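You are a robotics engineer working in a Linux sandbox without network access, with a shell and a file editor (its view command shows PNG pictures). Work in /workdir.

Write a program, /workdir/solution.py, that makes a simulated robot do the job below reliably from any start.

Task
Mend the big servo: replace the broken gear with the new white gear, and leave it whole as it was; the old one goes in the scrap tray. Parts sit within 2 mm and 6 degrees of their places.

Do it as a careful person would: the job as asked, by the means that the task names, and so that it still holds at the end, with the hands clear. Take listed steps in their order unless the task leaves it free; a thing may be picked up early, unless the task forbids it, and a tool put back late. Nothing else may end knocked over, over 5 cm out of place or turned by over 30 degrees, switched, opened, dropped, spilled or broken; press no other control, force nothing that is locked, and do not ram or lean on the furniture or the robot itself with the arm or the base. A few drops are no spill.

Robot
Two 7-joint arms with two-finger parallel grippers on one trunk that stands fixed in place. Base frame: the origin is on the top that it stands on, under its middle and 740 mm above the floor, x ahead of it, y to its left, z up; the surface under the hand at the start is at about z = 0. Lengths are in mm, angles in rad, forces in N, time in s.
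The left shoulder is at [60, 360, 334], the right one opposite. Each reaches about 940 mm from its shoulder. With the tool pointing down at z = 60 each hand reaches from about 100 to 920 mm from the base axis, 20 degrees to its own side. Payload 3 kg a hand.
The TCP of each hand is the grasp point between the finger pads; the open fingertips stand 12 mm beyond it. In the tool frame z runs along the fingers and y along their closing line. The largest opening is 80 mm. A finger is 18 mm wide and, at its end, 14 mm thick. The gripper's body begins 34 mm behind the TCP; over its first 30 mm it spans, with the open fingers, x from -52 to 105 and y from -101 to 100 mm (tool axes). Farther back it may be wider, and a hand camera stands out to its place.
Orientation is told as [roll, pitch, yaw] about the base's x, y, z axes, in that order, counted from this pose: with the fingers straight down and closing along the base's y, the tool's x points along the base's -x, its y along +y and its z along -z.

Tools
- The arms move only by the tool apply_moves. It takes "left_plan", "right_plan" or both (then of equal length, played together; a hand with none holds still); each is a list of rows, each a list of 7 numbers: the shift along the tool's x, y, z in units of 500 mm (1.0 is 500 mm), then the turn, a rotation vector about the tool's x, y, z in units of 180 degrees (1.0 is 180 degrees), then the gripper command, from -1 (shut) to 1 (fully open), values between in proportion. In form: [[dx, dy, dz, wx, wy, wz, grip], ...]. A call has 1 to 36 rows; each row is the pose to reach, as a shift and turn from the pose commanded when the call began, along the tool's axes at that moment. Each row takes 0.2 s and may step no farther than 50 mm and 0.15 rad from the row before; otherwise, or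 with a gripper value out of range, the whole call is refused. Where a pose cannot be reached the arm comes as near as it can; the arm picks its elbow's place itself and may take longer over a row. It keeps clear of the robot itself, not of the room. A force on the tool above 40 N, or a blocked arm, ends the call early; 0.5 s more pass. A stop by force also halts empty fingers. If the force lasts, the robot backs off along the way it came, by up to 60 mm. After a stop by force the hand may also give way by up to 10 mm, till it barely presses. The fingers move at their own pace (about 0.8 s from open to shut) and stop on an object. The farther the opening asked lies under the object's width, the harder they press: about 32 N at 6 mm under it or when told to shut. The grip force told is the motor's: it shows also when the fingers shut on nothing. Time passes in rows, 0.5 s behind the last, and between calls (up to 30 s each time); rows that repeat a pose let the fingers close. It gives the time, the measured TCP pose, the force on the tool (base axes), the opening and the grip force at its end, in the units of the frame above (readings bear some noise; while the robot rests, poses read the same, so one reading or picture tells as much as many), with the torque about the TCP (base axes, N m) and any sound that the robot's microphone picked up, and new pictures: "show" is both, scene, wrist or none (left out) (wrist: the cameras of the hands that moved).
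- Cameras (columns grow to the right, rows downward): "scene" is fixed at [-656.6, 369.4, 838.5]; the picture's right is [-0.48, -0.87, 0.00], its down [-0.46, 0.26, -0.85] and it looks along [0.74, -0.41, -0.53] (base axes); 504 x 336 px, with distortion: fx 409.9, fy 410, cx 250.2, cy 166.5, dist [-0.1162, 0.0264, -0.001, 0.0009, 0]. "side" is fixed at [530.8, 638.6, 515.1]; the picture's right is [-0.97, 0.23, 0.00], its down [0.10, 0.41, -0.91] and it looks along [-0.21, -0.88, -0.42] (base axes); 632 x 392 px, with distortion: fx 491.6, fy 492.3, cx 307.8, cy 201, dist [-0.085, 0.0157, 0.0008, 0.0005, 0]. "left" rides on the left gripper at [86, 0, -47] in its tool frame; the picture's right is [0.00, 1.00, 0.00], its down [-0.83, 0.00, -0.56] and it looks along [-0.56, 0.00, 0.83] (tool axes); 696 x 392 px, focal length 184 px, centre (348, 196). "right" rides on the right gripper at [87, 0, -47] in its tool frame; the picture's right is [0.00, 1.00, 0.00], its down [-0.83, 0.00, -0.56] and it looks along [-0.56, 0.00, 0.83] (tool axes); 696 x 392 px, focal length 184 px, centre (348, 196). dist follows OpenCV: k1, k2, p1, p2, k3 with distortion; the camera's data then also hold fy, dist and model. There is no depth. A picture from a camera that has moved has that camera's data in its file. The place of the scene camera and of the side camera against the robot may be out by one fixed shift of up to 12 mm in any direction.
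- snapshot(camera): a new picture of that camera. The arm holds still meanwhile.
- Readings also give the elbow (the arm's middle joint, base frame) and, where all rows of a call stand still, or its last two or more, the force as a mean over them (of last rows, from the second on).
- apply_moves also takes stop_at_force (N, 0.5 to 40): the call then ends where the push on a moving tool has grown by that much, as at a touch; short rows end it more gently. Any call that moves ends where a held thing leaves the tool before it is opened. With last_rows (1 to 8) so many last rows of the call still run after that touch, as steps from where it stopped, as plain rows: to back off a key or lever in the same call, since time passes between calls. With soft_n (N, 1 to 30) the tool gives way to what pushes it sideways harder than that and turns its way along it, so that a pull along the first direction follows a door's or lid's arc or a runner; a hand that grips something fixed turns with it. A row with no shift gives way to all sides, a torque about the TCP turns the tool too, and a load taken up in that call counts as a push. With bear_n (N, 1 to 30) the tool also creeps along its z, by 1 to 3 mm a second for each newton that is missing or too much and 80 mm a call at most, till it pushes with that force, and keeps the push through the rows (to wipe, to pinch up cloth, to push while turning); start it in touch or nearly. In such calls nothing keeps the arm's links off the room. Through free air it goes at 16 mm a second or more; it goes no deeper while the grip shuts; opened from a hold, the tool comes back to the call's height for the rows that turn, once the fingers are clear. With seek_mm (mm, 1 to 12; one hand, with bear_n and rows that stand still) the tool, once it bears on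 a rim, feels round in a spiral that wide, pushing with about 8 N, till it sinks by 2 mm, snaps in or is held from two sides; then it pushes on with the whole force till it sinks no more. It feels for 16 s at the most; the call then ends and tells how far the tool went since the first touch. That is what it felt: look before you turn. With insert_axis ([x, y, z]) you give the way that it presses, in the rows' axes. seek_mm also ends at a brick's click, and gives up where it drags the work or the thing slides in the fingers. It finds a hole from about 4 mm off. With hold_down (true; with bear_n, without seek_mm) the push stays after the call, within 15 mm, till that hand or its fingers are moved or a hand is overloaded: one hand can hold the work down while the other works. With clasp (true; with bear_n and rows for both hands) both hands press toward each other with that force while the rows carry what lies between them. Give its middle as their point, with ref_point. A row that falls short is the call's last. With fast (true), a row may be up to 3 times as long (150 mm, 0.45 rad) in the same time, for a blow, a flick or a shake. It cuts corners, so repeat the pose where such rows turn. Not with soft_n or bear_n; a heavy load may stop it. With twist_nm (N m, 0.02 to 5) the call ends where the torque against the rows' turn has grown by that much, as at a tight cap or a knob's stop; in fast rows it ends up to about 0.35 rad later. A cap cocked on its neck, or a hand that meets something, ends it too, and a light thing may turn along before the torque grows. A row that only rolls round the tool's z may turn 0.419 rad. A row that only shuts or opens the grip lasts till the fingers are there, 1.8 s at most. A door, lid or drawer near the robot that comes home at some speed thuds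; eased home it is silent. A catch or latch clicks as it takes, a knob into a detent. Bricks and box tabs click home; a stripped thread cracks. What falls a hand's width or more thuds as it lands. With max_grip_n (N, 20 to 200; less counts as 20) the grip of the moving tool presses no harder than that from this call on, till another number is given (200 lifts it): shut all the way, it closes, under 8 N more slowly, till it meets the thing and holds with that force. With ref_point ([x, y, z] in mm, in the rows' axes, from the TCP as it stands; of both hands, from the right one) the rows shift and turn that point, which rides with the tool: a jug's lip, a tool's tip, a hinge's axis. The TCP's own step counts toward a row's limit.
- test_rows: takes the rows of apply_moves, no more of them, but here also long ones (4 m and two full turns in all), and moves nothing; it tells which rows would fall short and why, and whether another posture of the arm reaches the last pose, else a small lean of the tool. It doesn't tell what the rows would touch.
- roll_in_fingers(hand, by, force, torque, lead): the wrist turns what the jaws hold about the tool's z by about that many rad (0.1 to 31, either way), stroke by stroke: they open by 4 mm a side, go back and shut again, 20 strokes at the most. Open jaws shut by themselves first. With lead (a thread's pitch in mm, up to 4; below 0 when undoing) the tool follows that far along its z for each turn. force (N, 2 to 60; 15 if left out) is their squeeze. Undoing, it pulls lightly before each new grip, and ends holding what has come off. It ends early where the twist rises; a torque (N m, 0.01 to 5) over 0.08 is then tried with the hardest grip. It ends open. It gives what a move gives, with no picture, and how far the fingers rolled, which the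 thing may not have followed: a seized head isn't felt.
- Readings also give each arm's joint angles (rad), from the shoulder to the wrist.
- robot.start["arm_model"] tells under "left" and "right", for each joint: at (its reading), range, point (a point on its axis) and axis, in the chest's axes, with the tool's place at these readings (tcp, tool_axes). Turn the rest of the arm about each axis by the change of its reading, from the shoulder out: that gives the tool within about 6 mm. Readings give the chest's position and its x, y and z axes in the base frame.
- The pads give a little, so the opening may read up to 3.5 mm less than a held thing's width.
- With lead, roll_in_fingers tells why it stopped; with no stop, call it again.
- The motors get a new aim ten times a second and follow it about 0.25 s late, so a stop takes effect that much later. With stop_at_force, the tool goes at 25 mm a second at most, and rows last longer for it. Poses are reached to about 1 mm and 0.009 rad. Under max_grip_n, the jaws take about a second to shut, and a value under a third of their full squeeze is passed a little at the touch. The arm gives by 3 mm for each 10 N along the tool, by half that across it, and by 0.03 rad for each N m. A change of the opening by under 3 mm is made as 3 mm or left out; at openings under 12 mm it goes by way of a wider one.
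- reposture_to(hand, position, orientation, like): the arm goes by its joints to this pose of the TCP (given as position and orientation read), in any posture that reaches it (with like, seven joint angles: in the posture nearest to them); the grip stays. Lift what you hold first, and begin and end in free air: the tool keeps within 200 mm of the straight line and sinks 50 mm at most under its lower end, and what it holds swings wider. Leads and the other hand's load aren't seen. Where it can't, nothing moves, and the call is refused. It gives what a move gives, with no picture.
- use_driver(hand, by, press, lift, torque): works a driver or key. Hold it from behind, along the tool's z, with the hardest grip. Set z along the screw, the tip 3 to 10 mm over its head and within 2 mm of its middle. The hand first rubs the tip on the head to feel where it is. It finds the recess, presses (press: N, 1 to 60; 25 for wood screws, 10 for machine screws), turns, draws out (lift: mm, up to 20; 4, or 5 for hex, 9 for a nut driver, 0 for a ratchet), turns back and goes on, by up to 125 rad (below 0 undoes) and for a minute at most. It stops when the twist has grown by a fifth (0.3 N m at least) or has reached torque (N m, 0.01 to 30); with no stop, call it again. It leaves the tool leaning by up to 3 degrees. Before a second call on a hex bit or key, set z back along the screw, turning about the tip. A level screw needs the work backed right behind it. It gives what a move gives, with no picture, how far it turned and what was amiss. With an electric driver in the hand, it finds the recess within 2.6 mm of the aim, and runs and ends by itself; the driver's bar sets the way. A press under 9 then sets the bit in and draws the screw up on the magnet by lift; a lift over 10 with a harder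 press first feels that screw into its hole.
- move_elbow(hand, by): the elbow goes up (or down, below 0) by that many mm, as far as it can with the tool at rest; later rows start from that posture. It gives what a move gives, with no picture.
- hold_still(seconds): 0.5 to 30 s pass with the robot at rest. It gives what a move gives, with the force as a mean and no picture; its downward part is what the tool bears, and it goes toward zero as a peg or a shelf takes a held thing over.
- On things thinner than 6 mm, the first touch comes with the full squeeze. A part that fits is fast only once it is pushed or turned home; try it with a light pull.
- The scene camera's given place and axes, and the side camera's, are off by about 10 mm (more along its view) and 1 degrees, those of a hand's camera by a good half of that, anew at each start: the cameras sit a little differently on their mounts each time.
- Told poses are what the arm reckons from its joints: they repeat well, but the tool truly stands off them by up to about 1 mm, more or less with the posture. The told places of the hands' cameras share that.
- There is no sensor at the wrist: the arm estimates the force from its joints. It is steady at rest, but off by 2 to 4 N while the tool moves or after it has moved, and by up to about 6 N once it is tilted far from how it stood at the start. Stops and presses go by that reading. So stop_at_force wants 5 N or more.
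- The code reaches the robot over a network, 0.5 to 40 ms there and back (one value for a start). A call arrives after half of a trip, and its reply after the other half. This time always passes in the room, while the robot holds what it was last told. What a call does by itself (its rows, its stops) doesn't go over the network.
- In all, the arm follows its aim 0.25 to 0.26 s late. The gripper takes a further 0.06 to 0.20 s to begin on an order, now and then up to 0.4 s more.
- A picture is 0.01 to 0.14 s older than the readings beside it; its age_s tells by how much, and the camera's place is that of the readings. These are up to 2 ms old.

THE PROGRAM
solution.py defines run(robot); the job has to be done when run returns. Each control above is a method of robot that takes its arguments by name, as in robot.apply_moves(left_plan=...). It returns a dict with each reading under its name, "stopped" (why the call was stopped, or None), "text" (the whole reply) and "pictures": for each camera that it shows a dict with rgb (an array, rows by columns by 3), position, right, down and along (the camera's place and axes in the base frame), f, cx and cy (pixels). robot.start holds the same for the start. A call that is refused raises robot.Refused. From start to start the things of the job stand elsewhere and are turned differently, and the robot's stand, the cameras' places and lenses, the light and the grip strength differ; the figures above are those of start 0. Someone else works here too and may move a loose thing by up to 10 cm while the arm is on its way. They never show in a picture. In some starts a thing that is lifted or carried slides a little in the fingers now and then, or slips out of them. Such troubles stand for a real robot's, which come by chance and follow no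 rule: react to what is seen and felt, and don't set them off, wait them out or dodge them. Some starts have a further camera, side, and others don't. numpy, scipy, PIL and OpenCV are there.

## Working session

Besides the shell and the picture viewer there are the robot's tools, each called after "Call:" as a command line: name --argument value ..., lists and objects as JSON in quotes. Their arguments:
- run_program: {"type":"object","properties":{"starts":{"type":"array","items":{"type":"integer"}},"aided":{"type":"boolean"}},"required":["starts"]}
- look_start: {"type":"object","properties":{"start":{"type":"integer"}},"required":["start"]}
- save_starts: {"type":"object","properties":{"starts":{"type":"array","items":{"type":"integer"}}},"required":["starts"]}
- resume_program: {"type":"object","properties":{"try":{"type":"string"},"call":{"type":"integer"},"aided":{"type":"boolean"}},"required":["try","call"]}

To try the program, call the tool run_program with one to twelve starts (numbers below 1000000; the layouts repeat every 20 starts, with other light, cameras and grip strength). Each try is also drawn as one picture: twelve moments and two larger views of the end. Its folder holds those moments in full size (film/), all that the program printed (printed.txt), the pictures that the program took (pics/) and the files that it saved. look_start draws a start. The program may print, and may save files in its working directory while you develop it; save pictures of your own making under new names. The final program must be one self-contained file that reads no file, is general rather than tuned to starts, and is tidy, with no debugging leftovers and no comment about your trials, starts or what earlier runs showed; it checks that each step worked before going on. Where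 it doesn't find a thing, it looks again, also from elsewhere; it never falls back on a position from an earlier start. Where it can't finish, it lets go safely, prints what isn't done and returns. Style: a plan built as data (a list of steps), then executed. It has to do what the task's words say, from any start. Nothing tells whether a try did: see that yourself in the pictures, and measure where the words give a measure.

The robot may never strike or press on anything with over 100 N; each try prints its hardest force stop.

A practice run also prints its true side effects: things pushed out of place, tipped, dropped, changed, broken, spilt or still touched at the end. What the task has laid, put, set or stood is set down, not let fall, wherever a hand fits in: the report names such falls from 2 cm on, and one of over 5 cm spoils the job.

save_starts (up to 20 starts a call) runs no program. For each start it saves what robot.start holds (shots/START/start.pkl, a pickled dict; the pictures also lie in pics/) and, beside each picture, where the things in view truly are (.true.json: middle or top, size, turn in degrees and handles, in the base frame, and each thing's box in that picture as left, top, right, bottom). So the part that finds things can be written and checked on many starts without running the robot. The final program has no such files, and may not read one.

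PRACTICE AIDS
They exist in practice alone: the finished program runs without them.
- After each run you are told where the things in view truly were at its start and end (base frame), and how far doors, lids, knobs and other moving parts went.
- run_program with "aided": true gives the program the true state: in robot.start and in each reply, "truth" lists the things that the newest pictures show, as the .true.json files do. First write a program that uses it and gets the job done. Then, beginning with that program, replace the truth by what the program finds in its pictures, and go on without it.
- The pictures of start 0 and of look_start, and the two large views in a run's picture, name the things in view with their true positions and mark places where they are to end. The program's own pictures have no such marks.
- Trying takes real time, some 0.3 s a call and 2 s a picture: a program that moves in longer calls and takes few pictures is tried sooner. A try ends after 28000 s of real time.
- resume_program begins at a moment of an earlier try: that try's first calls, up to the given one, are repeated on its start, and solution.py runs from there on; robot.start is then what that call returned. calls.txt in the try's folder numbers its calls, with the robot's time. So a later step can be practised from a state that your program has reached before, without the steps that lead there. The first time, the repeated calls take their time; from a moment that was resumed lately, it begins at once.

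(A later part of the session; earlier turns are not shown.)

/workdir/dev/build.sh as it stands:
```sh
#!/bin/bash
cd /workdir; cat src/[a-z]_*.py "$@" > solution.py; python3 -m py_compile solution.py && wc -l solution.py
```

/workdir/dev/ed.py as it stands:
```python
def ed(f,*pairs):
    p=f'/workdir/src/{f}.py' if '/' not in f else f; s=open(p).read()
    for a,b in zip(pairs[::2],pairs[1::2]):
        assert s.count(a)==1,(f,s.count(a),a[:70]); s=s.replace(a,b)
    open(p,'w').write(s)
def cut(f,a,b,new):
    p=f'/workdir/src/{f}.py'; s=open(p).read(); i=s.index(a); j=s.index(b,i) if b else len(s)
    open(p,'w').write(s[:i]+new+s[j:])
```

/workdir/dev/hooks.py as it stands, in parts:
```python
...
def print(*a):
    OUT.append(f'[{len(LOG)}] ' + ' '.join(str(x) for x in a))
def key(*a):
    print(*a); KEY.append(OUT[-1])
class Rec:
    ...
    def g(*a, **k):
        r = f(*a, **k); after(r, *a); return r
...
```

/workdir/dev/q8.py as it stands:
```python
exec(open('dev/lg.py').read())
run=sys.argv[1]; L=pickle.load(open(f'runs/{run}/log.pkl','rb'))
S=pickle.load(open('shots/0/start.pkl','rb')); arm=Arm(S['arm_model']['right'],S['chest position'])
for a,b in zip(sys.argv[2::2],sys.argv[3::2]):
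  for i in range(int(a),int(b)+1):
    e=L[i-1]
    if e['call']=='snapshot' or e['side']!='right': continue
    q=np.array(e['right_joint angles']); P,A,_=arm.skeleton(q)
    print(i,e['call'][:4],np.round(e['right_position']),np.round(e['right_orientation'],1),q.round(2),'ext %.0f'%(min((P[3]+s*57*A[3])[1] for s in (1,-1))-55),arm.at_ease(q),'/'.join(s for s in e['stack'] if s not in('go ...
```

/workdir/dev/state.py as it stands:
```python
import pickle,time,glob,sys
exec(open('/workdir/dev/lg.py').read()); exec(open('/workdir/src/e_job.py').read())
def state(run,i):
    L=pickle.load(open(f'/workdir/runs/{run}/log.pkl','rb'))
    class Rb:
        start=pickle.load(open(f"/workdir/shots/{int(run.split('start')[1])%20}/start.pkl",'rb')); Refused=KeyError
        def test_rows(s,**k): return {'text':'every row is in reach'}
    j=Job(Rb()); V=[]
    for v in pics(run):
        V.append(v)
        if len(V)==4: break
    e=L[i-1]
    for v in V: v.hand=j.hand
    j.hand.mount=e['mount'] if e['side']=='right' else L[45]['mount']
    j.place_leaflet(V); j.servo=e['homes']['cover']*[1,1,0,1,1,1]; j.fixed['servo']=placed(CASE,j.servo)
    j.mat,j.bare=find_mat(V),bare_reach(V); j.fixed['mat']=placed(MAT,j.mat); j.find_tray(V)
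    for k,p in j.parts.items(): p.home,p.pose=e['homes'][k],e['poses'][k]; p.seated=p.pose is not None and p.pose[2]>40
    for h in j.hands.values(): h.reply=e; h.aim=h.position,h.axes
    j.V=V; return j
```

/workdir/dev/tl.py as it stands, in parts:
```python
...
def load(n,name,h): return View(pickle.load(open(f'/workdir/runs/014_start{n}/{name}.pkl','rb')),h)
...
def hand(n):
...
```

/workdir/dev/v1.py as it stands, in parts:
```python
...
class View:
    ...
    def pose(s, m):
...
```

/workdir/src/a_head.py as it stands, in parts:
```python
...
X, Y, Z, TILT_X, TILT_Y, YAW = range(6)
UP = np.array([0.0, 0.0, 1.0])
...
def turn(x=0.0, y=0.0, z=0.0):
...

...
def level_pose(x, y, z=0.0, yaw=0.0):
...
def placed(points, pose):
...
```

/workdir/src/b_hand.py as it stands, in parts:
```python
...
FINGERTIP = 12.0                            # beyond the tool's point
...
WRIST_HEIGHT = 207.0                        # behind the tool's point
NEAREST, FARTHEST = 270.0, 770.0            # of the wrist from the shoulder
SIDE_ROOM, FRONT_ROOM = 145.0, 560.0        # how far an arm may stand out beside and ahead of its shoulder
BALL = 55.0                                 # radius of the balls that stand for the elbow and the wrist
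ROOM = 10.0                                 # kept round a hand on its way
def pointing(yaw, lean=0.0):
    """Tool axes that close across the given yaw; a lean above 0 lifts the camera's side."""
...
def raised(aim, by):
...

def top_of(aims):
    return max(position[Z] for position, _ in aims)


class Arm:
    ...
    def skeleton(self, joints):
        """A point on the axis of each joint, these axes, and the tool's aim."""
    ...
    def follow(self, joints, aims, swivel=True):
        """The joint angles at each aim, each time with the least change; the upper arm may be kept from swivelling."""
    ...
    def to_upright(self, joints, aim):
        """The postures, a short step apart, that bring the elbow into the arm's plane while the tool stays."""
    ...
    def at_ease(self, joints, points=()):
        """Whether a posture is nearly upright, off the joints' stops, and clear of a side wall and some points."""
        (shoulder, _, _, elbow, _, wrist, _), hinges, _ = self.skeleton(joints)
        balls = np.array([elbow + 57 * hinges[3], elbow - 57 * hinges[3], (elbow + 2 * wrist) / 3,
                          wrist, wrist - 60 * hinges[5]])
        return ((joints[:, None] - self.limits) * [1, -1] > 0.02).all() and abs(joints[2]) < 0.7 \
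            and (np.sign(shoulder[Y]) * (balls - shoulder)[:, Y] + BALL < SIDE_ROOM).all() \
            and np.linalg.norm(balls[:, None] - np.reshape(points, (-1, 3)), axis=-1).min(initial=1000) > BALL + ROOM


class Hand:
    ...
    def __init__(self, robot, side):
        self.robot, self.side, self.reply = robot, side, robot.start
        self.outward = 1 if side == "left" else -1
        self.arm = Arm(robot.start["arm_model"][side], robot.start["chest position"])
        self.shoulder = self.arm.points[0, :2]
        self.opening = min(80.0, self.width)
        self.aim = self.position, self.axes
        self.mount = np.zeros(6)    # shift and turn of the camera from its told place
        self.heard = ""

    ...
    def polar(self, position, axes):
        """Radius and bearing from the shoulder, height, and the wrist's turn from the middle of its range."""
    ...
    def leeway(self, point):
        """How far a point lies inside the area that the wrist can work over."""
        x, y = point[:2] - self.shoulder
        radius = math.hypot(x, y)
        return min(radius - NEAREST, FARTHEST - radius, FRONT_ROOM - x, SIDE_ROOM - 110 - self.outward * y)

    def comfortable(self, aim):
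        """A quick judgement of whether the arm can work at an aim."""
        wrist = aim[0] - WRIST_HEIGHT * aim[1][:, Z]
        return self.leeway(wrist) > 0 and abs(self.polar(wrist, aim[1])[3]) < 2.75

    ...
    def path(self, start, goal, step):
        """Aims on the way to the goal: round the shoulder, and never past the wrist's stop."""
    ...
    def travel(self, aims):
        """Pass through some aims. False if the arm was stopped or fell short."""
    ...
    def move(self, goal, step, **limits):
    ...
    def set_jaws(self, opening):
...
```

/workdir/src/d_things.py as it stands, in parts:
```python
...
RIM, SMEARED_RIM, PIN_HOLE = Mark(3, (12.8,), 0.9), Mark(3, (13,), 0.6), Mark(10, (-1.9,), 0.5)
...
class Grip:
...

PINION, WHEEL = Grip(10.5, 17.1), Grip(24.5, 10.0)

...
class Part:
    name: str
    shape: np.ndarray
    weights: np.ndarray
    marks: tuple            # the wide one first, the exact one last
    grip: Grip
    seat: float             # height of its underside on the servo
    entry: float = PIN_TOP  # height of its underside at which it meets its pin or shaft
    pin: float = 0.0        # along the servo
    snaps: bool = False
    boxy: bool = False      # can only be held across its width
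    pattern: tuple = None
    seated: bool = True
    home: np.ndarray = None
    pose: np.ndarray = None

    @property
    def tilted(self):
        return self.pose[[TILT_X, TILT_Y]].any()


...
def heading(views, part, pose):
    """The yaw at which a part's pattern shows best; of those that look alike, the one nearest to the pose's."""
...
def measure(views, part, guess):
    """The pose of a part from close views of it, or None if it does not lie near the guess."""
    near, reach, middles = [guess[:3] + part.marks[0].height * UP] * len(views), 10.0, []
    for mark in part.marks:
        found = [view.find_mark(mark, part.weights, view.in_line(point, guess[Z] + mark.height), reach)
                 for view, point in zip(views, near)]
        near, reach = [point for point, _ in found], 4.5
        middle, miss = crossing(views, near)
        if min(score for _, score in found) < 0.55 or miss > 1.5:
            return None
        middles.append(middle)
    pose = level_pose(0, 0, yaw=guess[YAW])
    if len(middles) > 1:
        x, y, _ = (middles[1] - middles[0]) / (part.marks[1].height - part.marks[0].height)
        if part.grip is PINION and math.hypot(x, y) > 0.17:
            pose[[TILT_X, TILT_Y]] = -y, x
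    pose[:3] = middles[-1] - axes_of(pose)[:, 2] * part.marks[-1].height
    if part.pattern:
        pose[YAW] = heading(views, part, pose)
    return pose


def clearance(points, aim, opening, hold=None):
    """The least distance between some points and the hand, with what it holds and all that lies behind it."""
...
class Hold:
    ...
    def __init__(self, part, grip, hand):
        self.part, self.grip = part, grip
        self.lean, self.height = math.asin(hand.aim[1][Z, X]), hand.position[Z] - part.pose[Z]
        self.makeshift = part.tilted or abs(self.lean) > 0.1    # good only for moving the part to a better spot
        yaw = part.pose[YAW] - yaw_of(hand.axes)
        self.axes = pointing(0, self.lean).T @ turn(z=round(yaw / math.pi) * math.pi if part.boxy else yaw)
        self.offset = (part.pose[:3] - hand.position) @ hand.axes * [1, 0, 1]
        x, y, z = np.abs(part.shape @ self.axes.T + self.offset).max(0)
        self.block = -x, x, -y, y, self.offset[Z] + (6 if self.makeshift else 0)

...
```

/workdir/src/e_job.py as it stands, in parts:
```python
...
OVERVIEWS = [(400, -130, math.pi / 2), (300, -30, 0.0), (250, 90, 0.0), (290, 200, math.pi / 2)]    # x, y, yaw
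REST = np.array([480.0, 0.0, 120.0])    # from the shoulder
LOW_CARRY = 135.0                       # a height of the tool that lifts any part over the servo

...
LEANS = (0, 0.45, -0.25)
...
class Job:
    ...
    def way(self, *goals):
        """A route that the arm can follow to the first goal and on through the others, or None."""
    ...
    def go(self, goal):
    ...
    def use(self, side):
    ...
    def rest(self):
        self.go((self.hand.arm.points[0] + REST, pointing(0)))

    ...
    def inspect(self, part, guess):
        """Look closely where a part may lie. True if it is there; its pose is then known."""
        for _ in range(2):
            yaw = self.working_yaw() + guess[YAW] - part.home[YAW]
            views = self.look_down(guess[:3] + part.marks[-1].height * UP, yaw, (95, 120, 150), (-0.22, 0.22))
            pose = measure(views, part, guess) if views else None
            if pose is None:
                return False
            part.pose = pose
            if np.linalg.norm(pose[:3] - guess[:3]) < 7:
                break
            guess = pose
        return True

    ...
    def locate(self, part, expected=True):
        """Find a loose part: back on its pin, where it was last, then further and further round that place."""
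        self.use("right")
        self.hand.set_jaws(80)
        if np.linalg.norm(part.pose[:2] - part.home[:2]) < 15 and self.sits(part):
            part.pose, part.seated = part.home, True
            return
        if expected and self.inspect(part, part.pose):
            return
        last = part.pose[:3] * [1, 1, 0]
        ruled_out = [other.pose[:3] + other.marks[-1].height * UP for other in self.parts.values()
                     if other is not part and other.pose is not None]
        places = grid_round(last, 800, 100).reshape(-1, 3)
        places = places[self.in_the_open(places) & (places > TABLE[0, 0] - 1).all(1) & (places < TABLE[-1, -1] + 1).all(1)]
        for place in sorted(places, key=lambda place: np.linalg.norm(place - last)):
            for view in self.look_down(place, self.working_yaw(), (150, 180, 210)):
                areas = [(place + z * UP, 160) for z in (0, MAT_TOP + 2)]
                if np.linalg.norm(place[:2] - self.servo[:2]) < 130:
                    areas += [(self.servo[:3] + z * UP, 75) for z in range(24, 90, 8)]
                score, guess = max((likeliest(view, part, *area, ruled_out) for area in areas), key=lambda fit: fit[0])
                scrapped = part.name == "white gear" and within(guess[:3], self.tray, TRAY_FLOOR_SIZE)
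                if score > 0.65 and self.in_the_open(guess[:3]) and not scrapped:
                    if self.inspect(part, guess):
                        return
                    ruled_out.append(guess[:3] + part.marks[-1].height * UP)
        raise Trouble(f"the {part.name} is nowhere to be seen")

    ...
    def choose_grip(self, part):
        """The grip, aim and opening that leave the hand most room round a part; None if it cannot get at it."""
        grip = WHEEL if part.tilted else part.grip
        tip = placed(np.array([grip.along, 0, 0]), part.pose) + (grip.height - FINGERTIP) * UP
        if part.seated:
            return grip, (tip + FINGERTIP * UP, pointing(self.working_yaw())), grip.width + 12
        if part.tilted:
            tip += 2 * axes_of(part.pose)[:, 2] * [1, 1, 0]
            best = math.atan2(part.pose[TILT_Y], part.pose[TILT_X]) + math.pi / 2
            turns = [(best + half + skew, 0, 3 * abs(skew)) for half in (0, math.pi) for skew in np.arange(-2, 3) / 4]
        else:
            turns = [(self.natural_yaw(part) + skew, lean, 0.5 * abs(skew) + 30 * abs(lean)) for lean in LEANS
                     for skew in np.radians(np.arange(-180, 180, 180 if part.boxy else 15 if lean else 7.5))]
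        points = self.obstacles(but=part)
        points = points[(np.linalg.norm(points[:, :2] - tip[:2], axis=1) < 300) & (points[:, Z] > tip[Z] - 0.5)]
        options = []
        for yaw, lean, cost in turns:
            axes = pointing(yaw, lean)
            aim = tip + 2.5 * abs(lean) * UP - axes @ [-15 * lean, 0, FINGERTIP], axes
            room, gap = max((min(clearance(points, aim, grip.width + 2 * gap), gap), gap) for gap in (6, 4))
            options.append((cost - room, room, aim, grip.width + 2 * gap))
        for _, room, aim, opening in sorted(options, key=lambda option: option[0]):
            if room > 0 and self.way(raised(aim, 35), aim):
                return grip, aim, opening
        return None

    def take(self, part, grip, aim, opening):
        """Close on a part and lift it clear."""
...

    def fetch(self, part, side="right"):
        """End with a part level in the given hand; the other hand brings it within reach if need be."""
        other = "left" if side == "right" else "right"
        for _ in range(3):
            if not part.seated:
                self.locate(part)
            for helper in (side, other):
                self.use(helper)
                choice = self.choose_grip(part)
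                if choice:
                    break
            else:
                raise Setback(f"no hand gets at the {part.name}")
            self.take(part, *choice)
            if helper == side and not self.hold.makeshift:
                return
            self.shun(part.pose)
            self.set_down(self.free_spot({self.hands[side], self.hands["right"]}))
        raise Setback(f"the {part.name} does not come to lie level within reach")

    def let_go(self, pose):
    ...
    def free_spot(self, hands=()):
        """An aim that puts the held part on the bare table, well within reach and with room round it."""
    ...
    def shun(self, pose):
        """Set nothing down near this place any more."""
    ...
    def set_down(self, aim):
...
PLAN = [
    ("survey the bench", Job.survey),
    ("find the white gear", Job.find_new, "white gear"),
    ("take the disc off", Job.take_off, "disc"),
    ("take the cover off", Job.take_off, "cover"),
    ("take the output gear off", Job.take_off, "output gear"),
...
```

Call:
run_program --starts '[200,205,209,217,218,212,213,215]' --aided true

```text
start 200: the program ran to its end; ended at 530 s after 509 calls; force stops 0; side effects: none; picture: runs/028_start200/film.png
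truly, at the start (base frame, mm): white gear middle [265.0, 83.0, 11.0], turned -77.0 degrees; gear cover middle [253.0, -50.0, 63.0], turned -90.0 degrees; servo disc middle [253.0, -67.0, 84.0], turned -90.0 degrees; scrap tray top [108.0, -111.0, 4.0], turned 113.0 degrees; servo leaflet middle [563.0, -43.0, 133.0], turned -73.0 degrees
truly, at the end (base frame, mm): black gear middle [253.0, -48.0, 53.0], turned -90.0 degrees; white gear middle [355.0, 30.0, 5.0], turned 139.0 degrees; brass gear middle [160.0, 120.0, 5.0], turned -90.0 degrees; output gear middle [400.0, -201.0, 12.0], turned -90.0 degrees; ball bearing middle [400.0, -201.0, 8.0], turned -90.0 degrees; gear cover middle [420.0, -281.0, 15.0], turned -90.0 degrees; servo disc middle [380.0, -141.0, 5.0], turned -90.0 degrees; broken gear middle [108.0, -110.0, 9.0], turned 157.0 degrees; scrap tray top [108.0, -111.0, 4.0], turned 113.0 degrees; number six rib middle [487.0, 383.0, 18.0], turned -180.0 degrees; number three rib middle [454.0, 376.0, 18.0], turned -180.0 degrees
calls 388 cpu 14 setbacks 7 | [387]    elbow [171.1, -277.0, 630.0] off [ 0.01  0.   -0.01 -0.   -0.    0.    0.  ] [-0.3 -0.1 -0.5] dt 1.1 dev 0.8

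start 205: the program ran to its end; ended at 587 s after 601 calls; force stops 0; side effects: none; picture: runs/028_start205/film.png
truly, at the start (base frame, mm): white gear middle [228.0, 162.0, 11.0], turned -97.0 degrees; gear cover middle [253.0, 0.0, 63.0], turned -90.0 degrees; servo disc middle [253.0, -17.0, 84.0], turned -90.0 degrees; scrap tray top [173.0, -209.0, 4.0], turned -80.0 degrees; servo leaflet middle [531.0, -56.0, 133.0], turned -104.0 degrees
truly, at the end (base frame, mm): white gear middle [253.0, -17.0, 58.0], turned -100.0 degrees; gear cover middle [253.0, 0.0, 63.0], turned -90.0 degrees; servo disc middle [253.0, -17.0, 84.0], turned -90.0 degrees; broken gear middle [180.0, -207.0, 9.0], turned 12.0 degrees; scrap tray top [173.0, -209.0, 4.0], turned -80.0 degrees; number six rib middle [487.0, 433.0, 18.0], turned -180.0 degrees
calls 479 cpu 11 setbacks 2 | [479] The servo is mended.

start 209: the program ran to its end; ended at 847 s after 873 calls; force stops 0; side effects: none; picture: runs/028_start209/film.png
truly, at the start (base frame, mm): white gear middle [255.0, 143.0, 15.0], turned -65.0 degrees; gear cover middle [203.0, 0.0, 63.0], turned -90.0 degrees; servo disc middle [203.0, -17.0, 84.0], turned -90.0 degrees; scrap tray top [148.0, -212.0, 4.0], turned -78.0 degrees; servo leaflet middle [460.0, -32.0, 133.0], turned -96.0 degrees
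truly, at the end (base frame, mm): white gear middle [255.0, 143.0, 15.0], turned -65.0 degrees; brass gear middle [203.0, 2.0, 63.0], turned -90.0 degrees; gear cover middle [271.0, -34.0, 16.0], turned -43.0 degrees; servo disc middle [300.0, -100.0, 5.0], turned 179.0 degrees; scrap tray top [148.0, -212.0, 4.0], turned -78.0 degrees
calls 518 cpu 77 setbacks 6 |  setbacks. Not done: take the cover off; take the output gear off; take the brass gear off; put the broken gear in the tray; put the white gear on; put the brass gear back; put the output gear back; put the cover back; put the disc back; see that the broken gear is still in the tray; clear the hands

start 217: the program ran to its end; ended at 488 s after 476 calls; force stops 0; side effects: none; picture: runs/028_start217/film.png
truly, at the start (base frame, mm): white gear middle [280.0, 169.0, 11.0], turned -78.0 degrees; gear cover middle [203.0, 0.0, 63.0], turned -90.0 degrees; servo disc middle [203.0, -17.0, 84.0], turned -90.0 degrees; scrap tray top [192.0, -244.0, 4.0], turned -52.0 degrees; servo leaflet middle [471.0, -92.0, 133.0], turned -99.0 degrees; scrap tray middle [192.0, -244.0, 10.0], turned -52.0 degrees
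truly, at the end (base frame, mm): black gear middle [203.0, 2.0, 53.0], turned -88.0 degrees; white gear middle [203.0, -17.0, 58.0], turned -63.0 degrees; brass gear middle [305.0, 0.0, 5.0], turned 114.0 degrees; gear cover middle [281.0, -120.0, 15.0], turned -90.0 degrees; servo disc middle [378.0, 239.0, 5.0], turned -91.0 degrees; broken gear middle [193.0, -245.0, 9.0], turned -144.0 degrees; scrap tray top [192.0, -244.0, 4.0], turned -52.0 degrees
calls 364 cpu 13 setbacks 7 | [361] Stopped: too many setbacks. Not done: put the brass gear back; put the output gear back; put the cover back; put the disc back; see that the broken gear is still in the tray; clear the hands

start 218: the program ran to its end; ended at 460 s after 399 calls; force stops 2, the hardest at 50 N; side effects: none; picture: runs/028_start218/film.png
truly, at the start (base frame, mm): white gear middle [204.0, 194.0, 11.0], turned -99.0 degrees; gear cover middle [203.0, 50.0, 63.0], turned -90.0 degrees; servo disc middle [203.0, 33.0, 84.0], turned -90.0 degrees; scrap tray top [108.0, -119.0, 4.0], turned -59.0 degrees; servo leaflet middle [488.0, -1.0, 133.0], turned -103.0 degrees; number six rib middle [437.0, 483.0, 18.0], turned -180.0 degrees; number three rib middle [404.0, 476.0, 18.0], turned 180.0 degrees; number eight rib middle [371.0, 487.0, 18.0], turned -180.0 degrees; number one rib middle [338.0, 471.0, 18.0], turned 180.0 degrees; number five rib middle [305.0, 480.0, 18.0], turned -180.0 degrees; number nine rib middle [272.0, 489.0, 18.0], turned -180.0 degrees; number two rib middle [239.0, 474.0, 18.0], turned -180.0 degrees
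truly, at the end (base frame, mm): white gear middle [204.0, 194.0, 11.0], turned -99.0 degrees; brass gear middle [203.0, 52.0, 63.0], turned -90.0 degrees; output gear middle [203.0, 33.0, 74.0], turned -90.0 degrees; ball bearing middle [203.0, 33.0, 70.0], turned -90.0 degrees; gear cover middle [371.0, -293.0, 15.0], turned -150.0 degrees; servo disc middle [260.0, -81.0, 5.0], turned -90.0 degrees; broken gear middle [203.0, 33.0, 58.0], turned -90.0 degrees; scrap tray top [108.0, -119.0, 4.0], turned -59.0 degrees
calls 284 cpu 24 setbacks 6 |  setbacks. Not done: take the cover off; take the output gear off; take the brass gear off; put the broken gear in the tray; put the white gear on; put the brass gear back; put the output gear back; put the cover back; put the disc back; see that the broken gear is still in the tray; clear the hands

start 212: the program ran to its end; ended at 616 s after 617 calls; force stops 0; side effects: none; picture: runs/028_start212/film.png
truly, at the start (base frame, mm): white gear middle [304.0, 239.0, 15.0], turned -84.0 degrees; gear cover middle [253.0, 50.0, 63.0], turned -90.0 degrees; servo disc middle [253.0, 33.0, 84.0], turned -90.0 degrees; scrap tray top [337.0, -43.0, 4.0], turned -151.0 degrees; servo leaflet middle [537.0, 100.0, 133.0], turned -95.0 degrees; number six rib middle [487.0, 483.0, 18.0], turned -180.0 degrees; number three rib middle [454.0, 476.0, 18.0], turned 180.0 degrees; scrap tray middle [337.0, -43.0, 10.0], turned -151.0 degrees; number eight rib middle [421.0, 487.0, 18.0], turned -180.0 degrees; number one rib middle [388.0, 471.0, 18.0], turned 180.0 degrees; number five rib middle [355.0, 480.0, 18.0], turned -180.0 degrees; number nine rib middle [322.0, 489.0, 18.0], turned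 -180.0 degrees; number two rib middle [289.0, 474.0, 18.0], turned -180.0 degrees
truly, at the end (base frame, mm): white gear middle [253.0, 33.0, 58.0], turned -37.0 degrees; gear cover middle [253.0, 50.0, 63.0], turned -90.0 degrees; servo disc middle [253.0, 33.0, 84.0], turned -90.0 degrees; broken gear middle [333.0, -37.0, 9.0], turned -56.0 degrees; scrap tray top [337.0, -43.0, 4.0], turned -151.0 degrees
calls 493 cpu 12 setbacks 2 | [493] The servo is mended.

start 213: the program ran to its end; ended at 952 s after 977 calls; force stops 0; side effects: none; picture: runs/028_start213/film.png
truly, at the start (base frame, mm): white gear middle [233.0, 222.0, 15.0], turned -77.0 degrees; gear cover middle [253.0, 50.0, 63.0], turned -90.0 degrees; servo disc middle [253.0, 33.0, 84.0], turned -90.0 degrees; scrap tray top [188.0, -119.0, 4.0], turned -80.0 degrees; servo leaflet middle [534.0, 105.0, 133.0], turned -105.0 degrees; number six rib middle [487.0, 483.0, 18.0], turned -180.0 degrees; number three rib middle [454.0, 476.0, 18.0], turned 180.0 degrees; number eight rib middle [421.0, 487.0, 18.0], turned -180.0 degrees; number one rib middle [388.0, 471.0, 18.0], turned 180.0 degrees; number five rib middle [355.0, 480.0, 18.0], turned -180.0 degrees; number nine rib middle [322.0, 489.0, 18.0], turned -180.0 degrees
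truly, at the end (base frame, mm): black gear middle [253.0, 52.0, 53.0], turned -90.0 degrees; white gear middle [253.0, 33.0, 58.0], turned -79.0 degrees; brass gear middle [253.0, 52.0, 63.0], turned -109.0 degrees; output gear middle [253.0, 33.0, 74.0], turned -90.0 degrees; ball bearing middle [254.0, 33.0, 70.0], turned -90.0 degrees; gear cover middle [358.0, -142.0, 15.0], turned 162.0 degrees; servo disc middle [420.0, -221.0, 5.0], turned -91.0 degrees; broken gear middle [189.0, -119.0, 9.0], turned -165.0 degrees; scrap tray top [188.0, -119.0, 4.0], turned -80.0 degrees
calls 678 cpu 47 setbacks 5 | [674] Stopped: the cover is nowhere to be seen. Not done: put the cover back; put the disc back; see that the broken gear is still in the tray; clear the hands

start 215: the program ran to its end; ended at 524 s after 523 calls; force stops 0; side effects: none; picture: runs/028_start215/film.png
truly, at the start (base frame, mm): white gear middle [243.0, 225.0, 15.0], turned -57.0 degrees; gear cover middle [253.0, 50.0, 63.0], turned -90.0 degrees; servo disc middle [253.0, 33.0, 84.0], turned -90.0 degrees; scrap tray top [241.0, -187.0, 4.0], turned -91.0 degrees; servo leaflet middle [517.0, -39.0, 133.0], turned -101.0 degrees
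truly, at the end (base frame, mm): black gear middle [253.0, 52.0, 53.0], turned -90.0 degrees; white gear middle [243.0, 225.0, 15.0], turned -57.0 degrees; brass gear middle [220.0, -61.0, 5.0], turned -95.0 degrees; output gear middle [160.0, -20.0, 12.0], turned -118.0 degrees; gear cover middle [140.0, 120.0, 15.0], turned -61.0 degrees; servo disc middle [300.0, -80.0, 5.0], turned -90.0 degrees; broken gear middle [248.0, -107.0, 5.0], turned -116.0 degrees; scrap tray top [241.0, -187.0, 4.0], turned -91.0 degrees
calls 390 cpu 18 setbacks 7 | [386] Stopped: too many setbacks. Not done: put the broken gear in the tray; put the white gear on; put the brass gear back; put the output gear back; put the cover back; put the disc back; see that the broken gear is still in the tray; clear the hands
```

```bash
cd /workdir; for d in runs/028_*; do echo == $d; grep -E "DROP|inspect.*(False|true \([^|]*\| [1-9])|Stopped|Error|setback: .*(fingers (do|missed)|sit|pin|hand)" $d/out.txt | sed -E 's/ +/ /g' | cut -c1-130 | awk 'NR<=12'; done
```

```text
== runs/028_start200
[43] inspect white gear False guess (60.4 269.5 8.0 | 0 0 90.2) true (265 83 6 | 0 -77)
[173] DROP broken gear [252.9 -66.6 92.7] scrap/fetch/take
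[250] DROP white gear [256.6 -48.1 104.2] put_on/go/travel
[259] inspect white gear False guess (253.2 -66.4 0.0 | 0 0 143.1) true (355 32 0 | 180 140)
[273] inspect white gear True (355.3 32.8 -0.2 | 0 0 143.1) true (355 32 0 | 180 140)
[289] setback: the fingers do not get round the white gear
[297] inspect white gear True (355.1 32.1 0.3 | 0 0 143.1) true (355 31 0 | 180 139)
[309] setback: the fingers do not get round the white gear
[317] inspect white gear True (355.4 31.8 0.1 | 0 0 143.1) true (355 31 0 | 180 139)
[333] setback: the fingers do not get round the white gear
[341] inspect white gear True (355.4 31.5 -0.4 | 0 0 143.1) true (355 31 0 | 180 139)
[357] setback: the fingers do not get round the white gear
== runs/028_start205
[84] DROP gear cover [252.6 -0.4 92.4] take_off/fetch/take
[109] DROP gear cover [204.4 67. 97.1] take_off/set_down/go
[116] inspect cover False guess (173.9 80.9 0.0 | 0 0 90.1) true (200 53 0 | 0 -90)
== runs/028_start209
[40] inspect white gear True (253.9 143.2 10.3 | -3 23 90.1) true (255 143 5 | 22 -65)
[85] DROP gear cover [399.9 279.6 46. ] take_off/set_down/move
[94] inspect cover False guess (350.0 3.6 0.0 | 0 0 87.3) true (283 -46 0 | 90 -43)
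[100] inspect cover False guess (226.9 106.0 8.0 | 0 0 87.3) true (283 -46 0 | 90 -43)
[106] inspect cover False guess (182.7 -14.3 32.0 | 0 0 87.3) true (283 -46 0 | 90 -43)
[113] inspect cover False guess (260.4 -51.8 0.0 | 0 0 87.3) true (283 -46 0 | 90 -43)
[120] inspect cover False guess (225.1 126.6 8.0 | 0 0 87.3) true (283 -46 0 | 90 -43)
[126] inspect cover False guess (207.0 49.4 24.0 | 0 0 87.3) true (283 -46 0 | 90 -43)
[136] inspect cover False guess (280.6 335.8 8.0 | 0 0 87.3) true (283 -46 0 | 90 -43)
[143] inspect cover False guess (199.8 -61.6 40.0 | 0 0 87.3) true (283 -46 0 | 90 -43)
[152] inspect cover False guess (251.8 -57.1 8.0 | 0 0 87.3) true (283 -46 0 | 90 -43)
[191] setback: the right hand was stopped on its way
== runs/028_start212
[39] inspect white gear True (302.1 238.9 9.9 | 3 24 90.1) true (304 239 5 | 24 -84)
[79] DROP gear cover [ 339.3 -226.4 49.6] take_off/set_down/go
[86] inspect cover False guess (340.9 -276.9 0.0 | 0 0 16.5) true (321 -223 0 | 0 -161)
[222] inspect white gear False guess (302.1 238.9 9.9 | 3 24 90.1) true (319 286 6 | 0 -97)
[291] DROP brass gear [253.1 51.3 98.3] put_on/feel_on/settle
== runs/028_start213
[39] inspect white gear True (233.4 225.0 10.8 | 24 -2 90.0) true (233 222 5 | 22 -77)
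[58] DROP servo disc [253.1 33.8 110. ] take_off/set_down/go
[65] inspect disc False guess (261.1 10.7 0.0 | 0 0 84.5) true (253 33 80 | 0 -90)
[71] inspect disc False guess (234.4 56.8 40.0 | 0 0 84.5) true (253 33 80 | 0 -90)
[77] inspect disc False guess (305.4 1.0 80.0 | 0 0 84.5) true (253 33 80 | 0 -90)
[233] DROP broken gear [ 188.8 -118.8 37.9] scrap/set_down/move
[251] inspect white gear True (233.2 225.0 11.0 | 24 -1 90.0) true (233 222 5 | 22 -77)
[355] DROP brass gear [252.7 52.4 98.5] put_on/feel_on/settle
[423] DROP output gear [296.4 -60.8 49.7] put_on/go/travel
[430] inspect output gear False guess (282.5 -22.7 0.0 | 0 0 89.9) true (294 -56 0 | 0 -90)
[495] DROP gear cover [266.6 -39.4 122.7] put_on/go/travel
[502] inspect cover False guess (259.5 -11.4 0.0 | 0 0 80.0) true (342 -137 0 | 180 162)
== runs/028_start215
[39] inspect white gear True (241.9 227.3 10.6 | 21 10 90.1) true (243 225 6 | 21 -57)
[91] inspect cover False guess (253.0 32.8 0.0 | 0 0 90.5) true (252 34 49 | 5 -85)
[101] inspect cover True (251.7 34.9 54.4 | 0 0 95.4) true (252 34 49 | 5 -85)
[204] DROP broken gear [ 255.2 -100.5 54.1] scrap/set_down/go
[217] inspect broken gear False guess (251.6 -134.8 0.0 | 0 0 19.4) true (250 -108 0 | 180 -116)
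[223] inspect broken gear True (249.8 -107.3 -0.4 | 0 0 19.4) true (250 -108 0 | 180 -116)
[227] inspect broken gear True (249.9 -107.3 -0.5 | 0 0 19.4) true (250 -108 0 | 180 -116)
[247] setback: the fingers do not get round the broken gear
[260] inspect broken gear True (249.4 -107.5 -0.3 | 0 0 19.4) true (250 -108 0 | 180 -116)
[264] inspect broken gear True (249.5 -107.7 -0.5 | 0 0 19.4) true (250 -108 0 | 180 -116)
[281] setback: the fingers do not get round the broken gear
[294] inspect broken gear True (249.0 -107.2 -1.1 | 0 0 19.4) true (249 -108 0 | 180 -116)
== runs/028_start217
[277] DROP brass gear [315. 70.5 41.6] put_on/go/travel
[284] inspect brass gear False guess (292.9 60.2 0.0 | 0 0 26.2) true (309 67 0 | 0 -172)
[310] DROP brass gear [218.4 15.4 97.5] put_on/go/travel
[319] inspect brass gear False guess (202.4 2.3 0.0 | 0 0 44.9) true (305 0 0 | 180 114)
[329] inspect brass gear True (304.7 -0.1 -0.2 | 0 0 44.9) true (305 0 0 | 180 114)
[331] setback: no hand gets at the brass gear
[339] inspect brass gear True (304.8 -0.1 0.1 | 0 0 44.9) true (305 0 0 | 180 114)
[341] setback: no hand gets at the brass gear
[349] inspect brass gear True (304.8 -0.1 0.2 | 0 0 44.9) true (305 0 0 | 180 114)
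[351] setback: no hand gets at the brass gear
[359] inspect brass gear True (304.9 -0.2 0.8 | 0 0 44.9) true (305 0 0 | 180 114)
[361] setback: no hand gets at the brass gear
== runs/028_start218
[78] DROP gear cover [ 334.5 -217.1 121.4] take_off/set_down/go
[87] inspect cover False guess (329.6 -244.8 0.0 | 0 0 23.1) true (363 -298 -2 | 168 -150)
[105] inspect cover False guess (374.1 -298.5 0.0 | 0 0 23.1) true (356 -302 0 | 180 -150)
[136] inspect cover False guess (363.9 -304.8 0.0 | 0 0 23.1) true (356 -302 0 | 180 -150)
[148] inspect cover False guess (352.4 -321.4 8.0 | 0 0 23.1) true (356 -302 0 | 180 -150)
[161] inspect cover False guess (395.4 -286.6 0.0 | 0 0 23.1) true (356 -302 0 | 180 -150)
[176] inspect cover True (356.0 -301.8 -26.6 | 0 0 30.3) true (356 -302 0 | 180 -150)
[187] setback: the fingers do not get round the cover
[197] inspect cover True (355.9 -301.8 -25.6 | 0 0 30.1) true (356 -302 0 | 180 -150)
[211] setback: the fingers do not get round the cover
[221] inspect cover True (355.8 -301.8 -26.2 | 0 0 29.8) true (356 -302 0 | 180 -150)
[233] setback: the fingers do not get round the cover
```

```bash
cd /workdir; grep -E "STOP|>> " runs/028_start209/out.txt runs/028_start218/out.txt | cut -c10-230 | head -12; python3 dev/q8.py 028_start209 186 192; python3 - <<'E'
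exec(open('dev/state.py').read())
j=state('028_start217',330); p=j.parts['brass gear']
for k,q in j.parts.items(): print(k,q.pose.round(1))
print(j.leaflet.round(2))
tip=p.pose[:3]+5.1*UP
for lean in LEANS:
  out=[]
  for yaw in range(-180,180,30):
    A=pointing(math.radians(yaw),lean); aim=tip+2.5*abs(lean)*UP-A@[-15*lean,0,12],A
    c={k[:3]:clearance(v,aim,18.5) for k,v in {**j.fixed,**{n:placed(q.shape,q.pose) for n,q in j.parts.items() if q is not p}}.items()}; k=min(c,key=c.get)
    out.append('%d:%s%.0f%s'%(yaw,k,c[k],'' if c[k]<0 else '+' if j.way(raised(aim,35),aim) else '-'))
  print(lean,*out)
E
```

```text
start209/out.txt:[56]    >> heard: pop
start209/out.txt:[78]    >> heard: pop
start209/out.txt:[87]    >> heard: thud
start209/out.txt:[87]    STOP stopped in row 16 (right hand): the held thing left the tool [350.7, 20.4, 188.0] recover/set_down/go/travel/play/play
start209/out.txt:[191]    >> the right wrist leant on something, up to 27 N
start209/out.txt:[191]    STOP n row 11 (right hand): the arm was blocked (hand on something outside) [552.0, -282.5, 214.2] take_off/fetch/locate/look_down/go/travel/play/play
start209/out.txt:[305]    >> the right wrist leant on something, up to 24 N
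start209/out.txt:[305]    STOP n row 11 (right hand): the arm was blocked (hand on something outside) [553.0, -280.1, 214.7] take_off/fetch/locate/look_down/go/travel/play/play
start209/out.txt:[413]    >> the right wrist leant on something, up to 31 N
start209/out.txt:[413]    STOP n row 11 (right hand): the arm was blocked (hand on something outside) [551.9, -284.6, 214.2] take_off/fetch/locate/look_down/go/travel/play/play
start209/out.txt:[516]    >> the right wrist leant on something, up to 40 N
start209/out.txt:[516]    STOP n row 11 (right hand): the arm was blocked (hand on something outside) [553.3, -279.6, 214.0] take_off/fetch/locate/look_down/go/travel/play/play
187 appl [511.  99. 293.] [0.  0.2 0.5] [0.75 0.43 0.03 1.55 0.05 1.33 0.31] ext -313 True take_off/fetch/locate/look_down
188 appl [ 573. -212.  222.] [ 0.   0.4 -0.2] [ 0.46  0.28 -0.24  1.96  0.22  1.25  0.31] ext -416 True take_off/fetch/locate/look_down
189 appl [ 540. -348.   69.] [-0.   0.4 -0.5] [ 0.29  0.48 -0.32  2.14  0.43  1.    0.18] ext -436 True take_off/fetch/locate/look_down
191 appl [ 552. -282.  214.] [ 0.   0.4 -0.1] [ 0.39  0.22 -0.27  2.06  0.14  1.26  0.12] ext -436 True take_off/fetch/locate/look_down
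192 appl [ 552. -283.  255.] [ 0.   0.4 -0.1] [ 0.39  0.17 -0.27  2.02  0.12  1.35  0.14] ext -442 True recover/rise
disc [380.2 239.8   0.8   0.    0.    1.6]
cover [ 2.804e+02 -1.371e+02 -2.000e-01  0.000e+00  0.000e+00  1.600e+00]
output gear [300.8  20.1   0.9   0.    0.   -3.1]
brass gear [ 3.047e+02 -1.000e-01 -2.000e-01  0.000e+00  0.000e+00  8.000e-01]
broken gear [ 192.  -244.3    3.3    0.     0.     0.7]
white gear [202.4 -16.7  53.    0.    0.    1.6]
[ 3.7614e+02 -7.8310e+01  0.0000e+00  0.0000e+00  0.0000e+00 -1.6000e-01]
0 -180:out-6 -150:out-5 -120:ser-7 -90:whi-6 -60:whi-10 -30:out-5 0:whi-9 30:whi-6 60:ser-7 90:whi-6 120:whi-10 150:out-5
0.45 -180:out-7 -150:ser-11 -120:whi-20 -90:whi-10 -60:lea-10 -30:out-3 0:out-6 30:lea-7 60:lea-9 90:ser-6 120:ser-20 150:ser-11
-0.25 -180:lea-12 -150:out-5 -120:lea-4 -90:whi-5 -60:ser-15 -30:ser-18 0:whi-25 30:ser-18 60:ser-16 90:whi-10 120:ser-4 150:lea-11
```

```bash
cd /workdir
python3 - <<'E'
exec(open('dev/ed.py').read())
ed('b_hand',
'SIDE_ROOM, FRONT_ROOM = 145.0, 560.0 ','SIDE_ROOM, FRONT_ROOM = 145.0, 605.0 ',
'FRONT_ROOM - x, SIDE_ROOM - 110 - self.outward * y)','FRONT_ROOM - 90 - x, SIDE_ROOM - 110 - self.outward * y)',
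'and clear of a side wall and some points','and clear of the walls and of some points',
'''            and (np.sign(shoulder[Y]) * (balls - shoulder)[:, Y] + BALL < SIDE_ROOM).all() \\
''','''            and ((balls - shoulder)[:, :2] * [1, np.sign(shoulder[Y])] + BALL < [FRONT_ROOM, SIDE_ROOM]).all() \\
''')
ed('e_job','part.home[:2]) < 15 and self.sits','part.home[:2]) < 40 and self.sits')
E
python3 - <<'E'
exec(open('/workdir/dev/state.py').read())
np.set_printoptions(precision=2,suppress=True,linewidth=200)
L=pickle.load(open('/workdir/runs/028_start209/log.pkl','rb'))
j=state('028_start209',191); a=j.hand.arm
(sh,_,_,el,_,wr,w7),hg,_=a.skeleton(j.hand.joints); print('wrist',wr,w7,hg[5])
j=state('028_start209',60)
for side,h in j.hands.items():
  s=-h.outward
  for M in ([300,0,200],[320,0,240],[300,0,170]):
    for yaw,lean in ((math.pi/2,-s*math.pi/2),(-math.pi/2,s*math.pi/2)):
     for roll in (-math.pi/4,math.pi/4):
      A=pointing(yaw,lean)@turn(z=roll); g=(np.array(M,float),A)
      pre=(np.array(M,float)+[0,-s*0,0],pointing(math.atan2(s*360,240)))
      aims=h.path(h.aim,pre,25); tip=Rotation.from_matrix(A@pre[1].T).as_rotvec()
      aims+=[(pre[0],turn(*t*tip)@pre[1]) for t in np.linspace(0,1,25)]+[(g[0]-t*A[:,2],A) for t in (20,40,60)]
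      Q=np.array(list(h.arm.follow(h.arm.to_upright(h.joints,h.aim)[-1],aims,False)))
      m=((Q[-28:,:,None]-h.arm.limits)*[1,-1]).min((0,2))
      if m.min()>-0.1: print(side,M,round(yaw,1),round(roll,1),round(np.linalg.norm(tip),1),A[:,2],Q[-4],'margin',m.min().round(2),m.argmin()+1)
E
```

```text
wrist [ 550.24 -292.78  438.8 ] [ 590.65 -285.4   306.49] [-0.03  1.    0.04]
right [300, 0, 200] 1.6 0.8 1.6 [ 0.  1. -0.] [ 0.61  0.07 -0.01  2.84  2.16  1.45 -2.17] margin 0.11 4
right [300, 0, 200] -1.6 -0.8 2.2 [-0.  1. -0.] [ 0.61  0.07 -0.01  2.84  2.16  1.45 -0.6 ] margin 0.11 4
right [320, 0, 240] 1.6 -0.8 2.0 [ 0.  1. -0.] [ 0.59 -0.05 -0.01  2.83  2.12  1.37 -3.62] margin 0.03 7
right [320, 0, 240] 1.6 0.8 1.6 [ 0.  1. -0.] [ 0.59 -0.05 -0.01  2.83  2.12  1.37 -2.05] margin 0.11 4
right [320, 0, 240] -1.6 -0.8 2.2 [-0.  1. -0.] [ 0.59 -0.05 -0.01  2.83  2.12  1.38 -0.48] margin 0.11 4
right [300, 0, 170] 1.6 0.8 1.6 [ 0.  1. -0.] [ 0.59  0.2  -0.01  2.81  2.15  1.5  -2.24] margin 0.15 4
right [300, 0, 170] -1.6 -0.8 2.2 [-0.  1. -0.] [ 0.59  0.2  -0.01  2.81  2.15  1.5  -0.67] margin 0.15 4
left [300, 0, 200] 1.6 0.8 2.2 [-0. -1. -0.] [ 0.6   0.07  0.    2.84  2.16  1.45 -0.6 ] margin 0.11 4
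left [300, 0, 200] -1.6 -0.8 1.6 [ 0. -1. -0.] [ 0.6   0.07  0.    2.84  2.16  1.45 -2.17] margin 0.11 4
left [320, 0, 240] 1.6 0.8 2.2 [-0. -1. -0.] [ 0.58 -0.05  0.    2.83  2.12  1.38 -0.48] margin 0.11 4
left [320, 0, 240] -1.6 -0.8 1.6 [ 0. -1. -0.] [ 0.58 -0.05  0.    2.83  2.12  1.38 -2.05] margin 0.11 4
left [320, 0, 240] -1.6 0.8 2.0 [ 0. -1. -0.] [ 0.58 -0.05  0.    2.83  2.12  1.38 -3.62] margin 0.03 7
left [300, 0, 170] 1.6 0.8 2.2 [-0. -1. -0.] [ 0.59  0.2   0.    2.81  2.15  1.5  -0.67] margin 0.15 4
left [300, 0, 170] -1.6 -0.8 1.6 [ 0. -1. -0.] [ 0.59  0.2   0.    2.81  2.15  1.5  -2.25] margin 0.15 4
```

```bash
cd /workdir; python3 - <<'E'
exec(open('dev/ed.py').read())
ed('b_hand','''def top_of(aims):''','''def backed(aim, by):
    return aim[0] - by * aim[1][:, Z], aim[1]


def top_of(aims):''',
'wrist = aim[0] - WRIST_HEIGHT * aim[1][:, Z]','wrist = backed(aim, WRIST_HEIGHT)[0]',
'''        self.shoulder = self.arm.points[0, :2]
''','''        self.shoulder = self.arm.points[0, :2]
        self.facing = turn(x=-self.outward * math.pi / 2) @ pointing(math.pi / 4)    # the other hand, jaws crosswise
''')
ed('d_things',
'PINION, WHEEL = Grip(10.5, 17.1), Grip(24.5, 10.0)','PINION, WHEEL, UPTURNED_WHEEL = Grip(10.5, 17.1), Grip(24.5, 10.0), Grip(24.5, 14.0)',
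'''    seated: bool = True
''','''    seated: bool = True
    upturned: bool = False
''',
'''    """The pose of a part from close views of it, or None if it does not lie near the guess."""
''','''    """The pose of a part from close views and whether it lies upside down, or None if it is not near the guess."""
''',
'''    pose = level_pose(0, 0, yaw=guess[YAW])
    if len(middles) > 1:
        x, y, _ = (middles[1] - middles[0]) / (part.marks[1].height - part.marks[0].height)
        if part.grip is PINION and math.hypot(x, y) > 0.17:
            pose[[TILT_X, TILT_Y]] = -y, x
''','''    pose, upturned = level_pose(0, 0, yaw=guess[YAW]), False
    if part.grip is PINION:
        x, y, z = (middles[1] - middles[0]) / (PIN_HOLE.height - RIM.height)
        upturned = z < 0.5
        if math.hypot(x, y) > 0.17 and not upturned:
            pose[[TILT_X, TILT_Y]] = -y, x
''',
'''        pose[YAW] = heading(views, part, pose)
    return pose
''','''        pose[YAW] = heading(views, part, pose)
    return pose, upturned
''',
'''part.tilted or abs(self.lean) > 0.1    # good only for moving the part to a better spot''',
'''part.tilted or part.upturned or abs(self.lean) > 0.1    # good only for moving the part''')
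ed('e_job',
'''            pose = measure(views, part, guess) if views else None
            if pose is None:
                return False
            part.pose = pose
            if np.linalg.norm(pose[:3] - guess[:3]) < 7:
                break
            guess = pose
''','''            found = views and measure(views, part, guess)
            if not found:
                return False
            part.pose, part.upturned = found
            if np.linalg.norm(part.pose[:3] - guess[:3]) < 7:
                break
            guess = part.pose
''',
'grip = WHEEL if part.tilted else part.grip','grip = part.grip if part.grip is not PINION else \\\n            WHEEL if part.tilted else UPTURNED_WHEEL if part.upturned else PINION',
'''    def fetch(self, part, side="right"):
        """End with a part level in the given hand; the other hand brings it within reach if need be."""
        other = "left" if side == "right" else "right"
        for _ in range(3):
''','''    def turn_over(self):
        """Pass the held part to the other hand, which takes it from the far side and so the right way up."""
        giver, taker, hold = self.hand, self.hands[OTHER[self.hand.side]], self.hold
        self.go((MEETING, giver.facing))
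        goal = giver.position + giver.axes @ [hold.offset[X], 0, FINGERTIP + 1], taker.facing
        taker.set_jaws(hold.grip.width + 20)
        if taker.travel(taker.path(taker.aim, backed(goal, 60), 25.0)) and taker.move(goal, 5.0, stop_at_force=10):
            taker.set_jaws(0)
        hold.part.upturned = abs(taker.width - hold.grip.width) > 2.5
        keeper, leaver = (giver, taker) if hold.part.upturned else (taker, giver)
        leaver.set_jaws(hold.grip.width + 20)
        leaver.move(backed(leaver.aim, 60), 10.0)
        leaver.travel(leaver.path(leaver.aim, leaver.resting, 25.0))
        self.hand = keeper
        self.go((MEETING, pointing(keeper.polar(*keeper.aim)[1])))

    def fetch(self, part, side="right"):
        """End with a part upright in the given hand; the other hand brings it within reach if need be."""
        for _ in range(4):
''',
'for helper in (side, other):','for helper in (side, OTHER[side]):',
'''            self.shun(part.pose)
            self.set_down(''','''            self.shun(part.pose)
            if part.upturned and abs(self.hold.lean) < 0.1:
                self.turn_over()
            self.set_down(''',
'''        self.go((self.hand.arm.points[0] + REST, pointing(0)))''','''        self.go(self.hand.resting)''',
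'''REST = np.array([480.0, 0.0, 120.0])    # from the shoulder
''','''MEETING = np.array([300.0, 0.0, 215.0])     # where one hand passes a part to the other
OTHER = {"left": "right", "right": "left"}
''')
ed('b_hand','''        self.facing =''','''        self.resting = self.arm.points[0] + REST, pointing(0)
        self.facing =''',
'''BALL = 55.0 ''','''REST = np.array([480.0, 0.0, 120.0])        # of the tool from the shoulder
BALL = 55.0 ''')
E
cat > dev/flip.py <<'E'

# ======== practice: turn parts over on purpose ========
def spoil(job, name):
    part = job.parts[name]; job.locate(part); part.upturned = True
    job.take(part, *job.choose_grip(part)); job.turn_over(); key('turned', name, part.upturned, job.hand.side, job.hand.width)
    job.set_down(job.free_spot({job.hands['right']})); job.use('right'); job.hand.set_jaws(80)
    key('seen', name, job.inspect(part, part.pose), part.upturned)
PLAN[2:] = [("w", spoil, "white gear"), ("w", Job.take_off, "white gear"), PLAN[2], ("d", spoil, "disc")]
E
dev/build.sh dev/hooks.py dev/flip.py
```

```text
1372 solution.py
```

Call:
run_program --starts '[205]' --aided true

```text
start 205: the program ran to its end; ended at 292 s after 304 calls; force stops 0; side effects: none; picture: runs/029_start205/film.png
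truly, at the start (base frame, mm): white gear middle [228.0, 162.0, 11.0], turned -97.0 degrees; gear cover middle [253.0, 0.0, 63.0], turned -90.0 degrees; servo disc middle [253.0, -17.0, 84.0], turned -90.0 degrees; scrap tray top [173.0, -209.0, 4.0], turned -80.0 degrees; servo leaflet middle [531.0, -56.0, 133.0], turned -104.0 degrees
truly, at the end (base frame, mm): white gear middle [320.0, -120.0, 5.0], turned -104.0 degrees; gear cover middle [253.0, 0.0, 63.0], turned -90.0 degrees; servo disc middle [160.0, 121.0, 5.0], turned -90.0 degrees; scrap tray top [173.0, -209.0, 4.0], turned -80.0 degrees; number four rib middle [223.0, 428.0, 18.0], turned -180.0 degrees; number seven rib middle [256.0, 435.0, 18.0], turned -180.0 degrees; number two rib middle [289.0, 424.0, 18.0], turned -180.0 degrees; number nine rib middle [322.0, 439.0, 18.0], turned -180.0 degrees; number five rib middle [355.0, 430.0, 18.0], turned -180.0 degrees; number one rib middle [388.0, 421.0, 18.0], turned 180.0 degrees; number eight rib middle [421.0, 437.0, 18.0], turned -180.0 degrees; number three rib middle [454.0, 426.0, 18.0], turned 180.0 degrees; scrap tray middle [173.0, -209.0, 10.0], turned -80.0 degrees; number six rib middle [487.0, 433.0, 18.0], turned -180.0 degrees
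calls 240 cpu 7 setbacks 0 | [240] The servo is mended.
```

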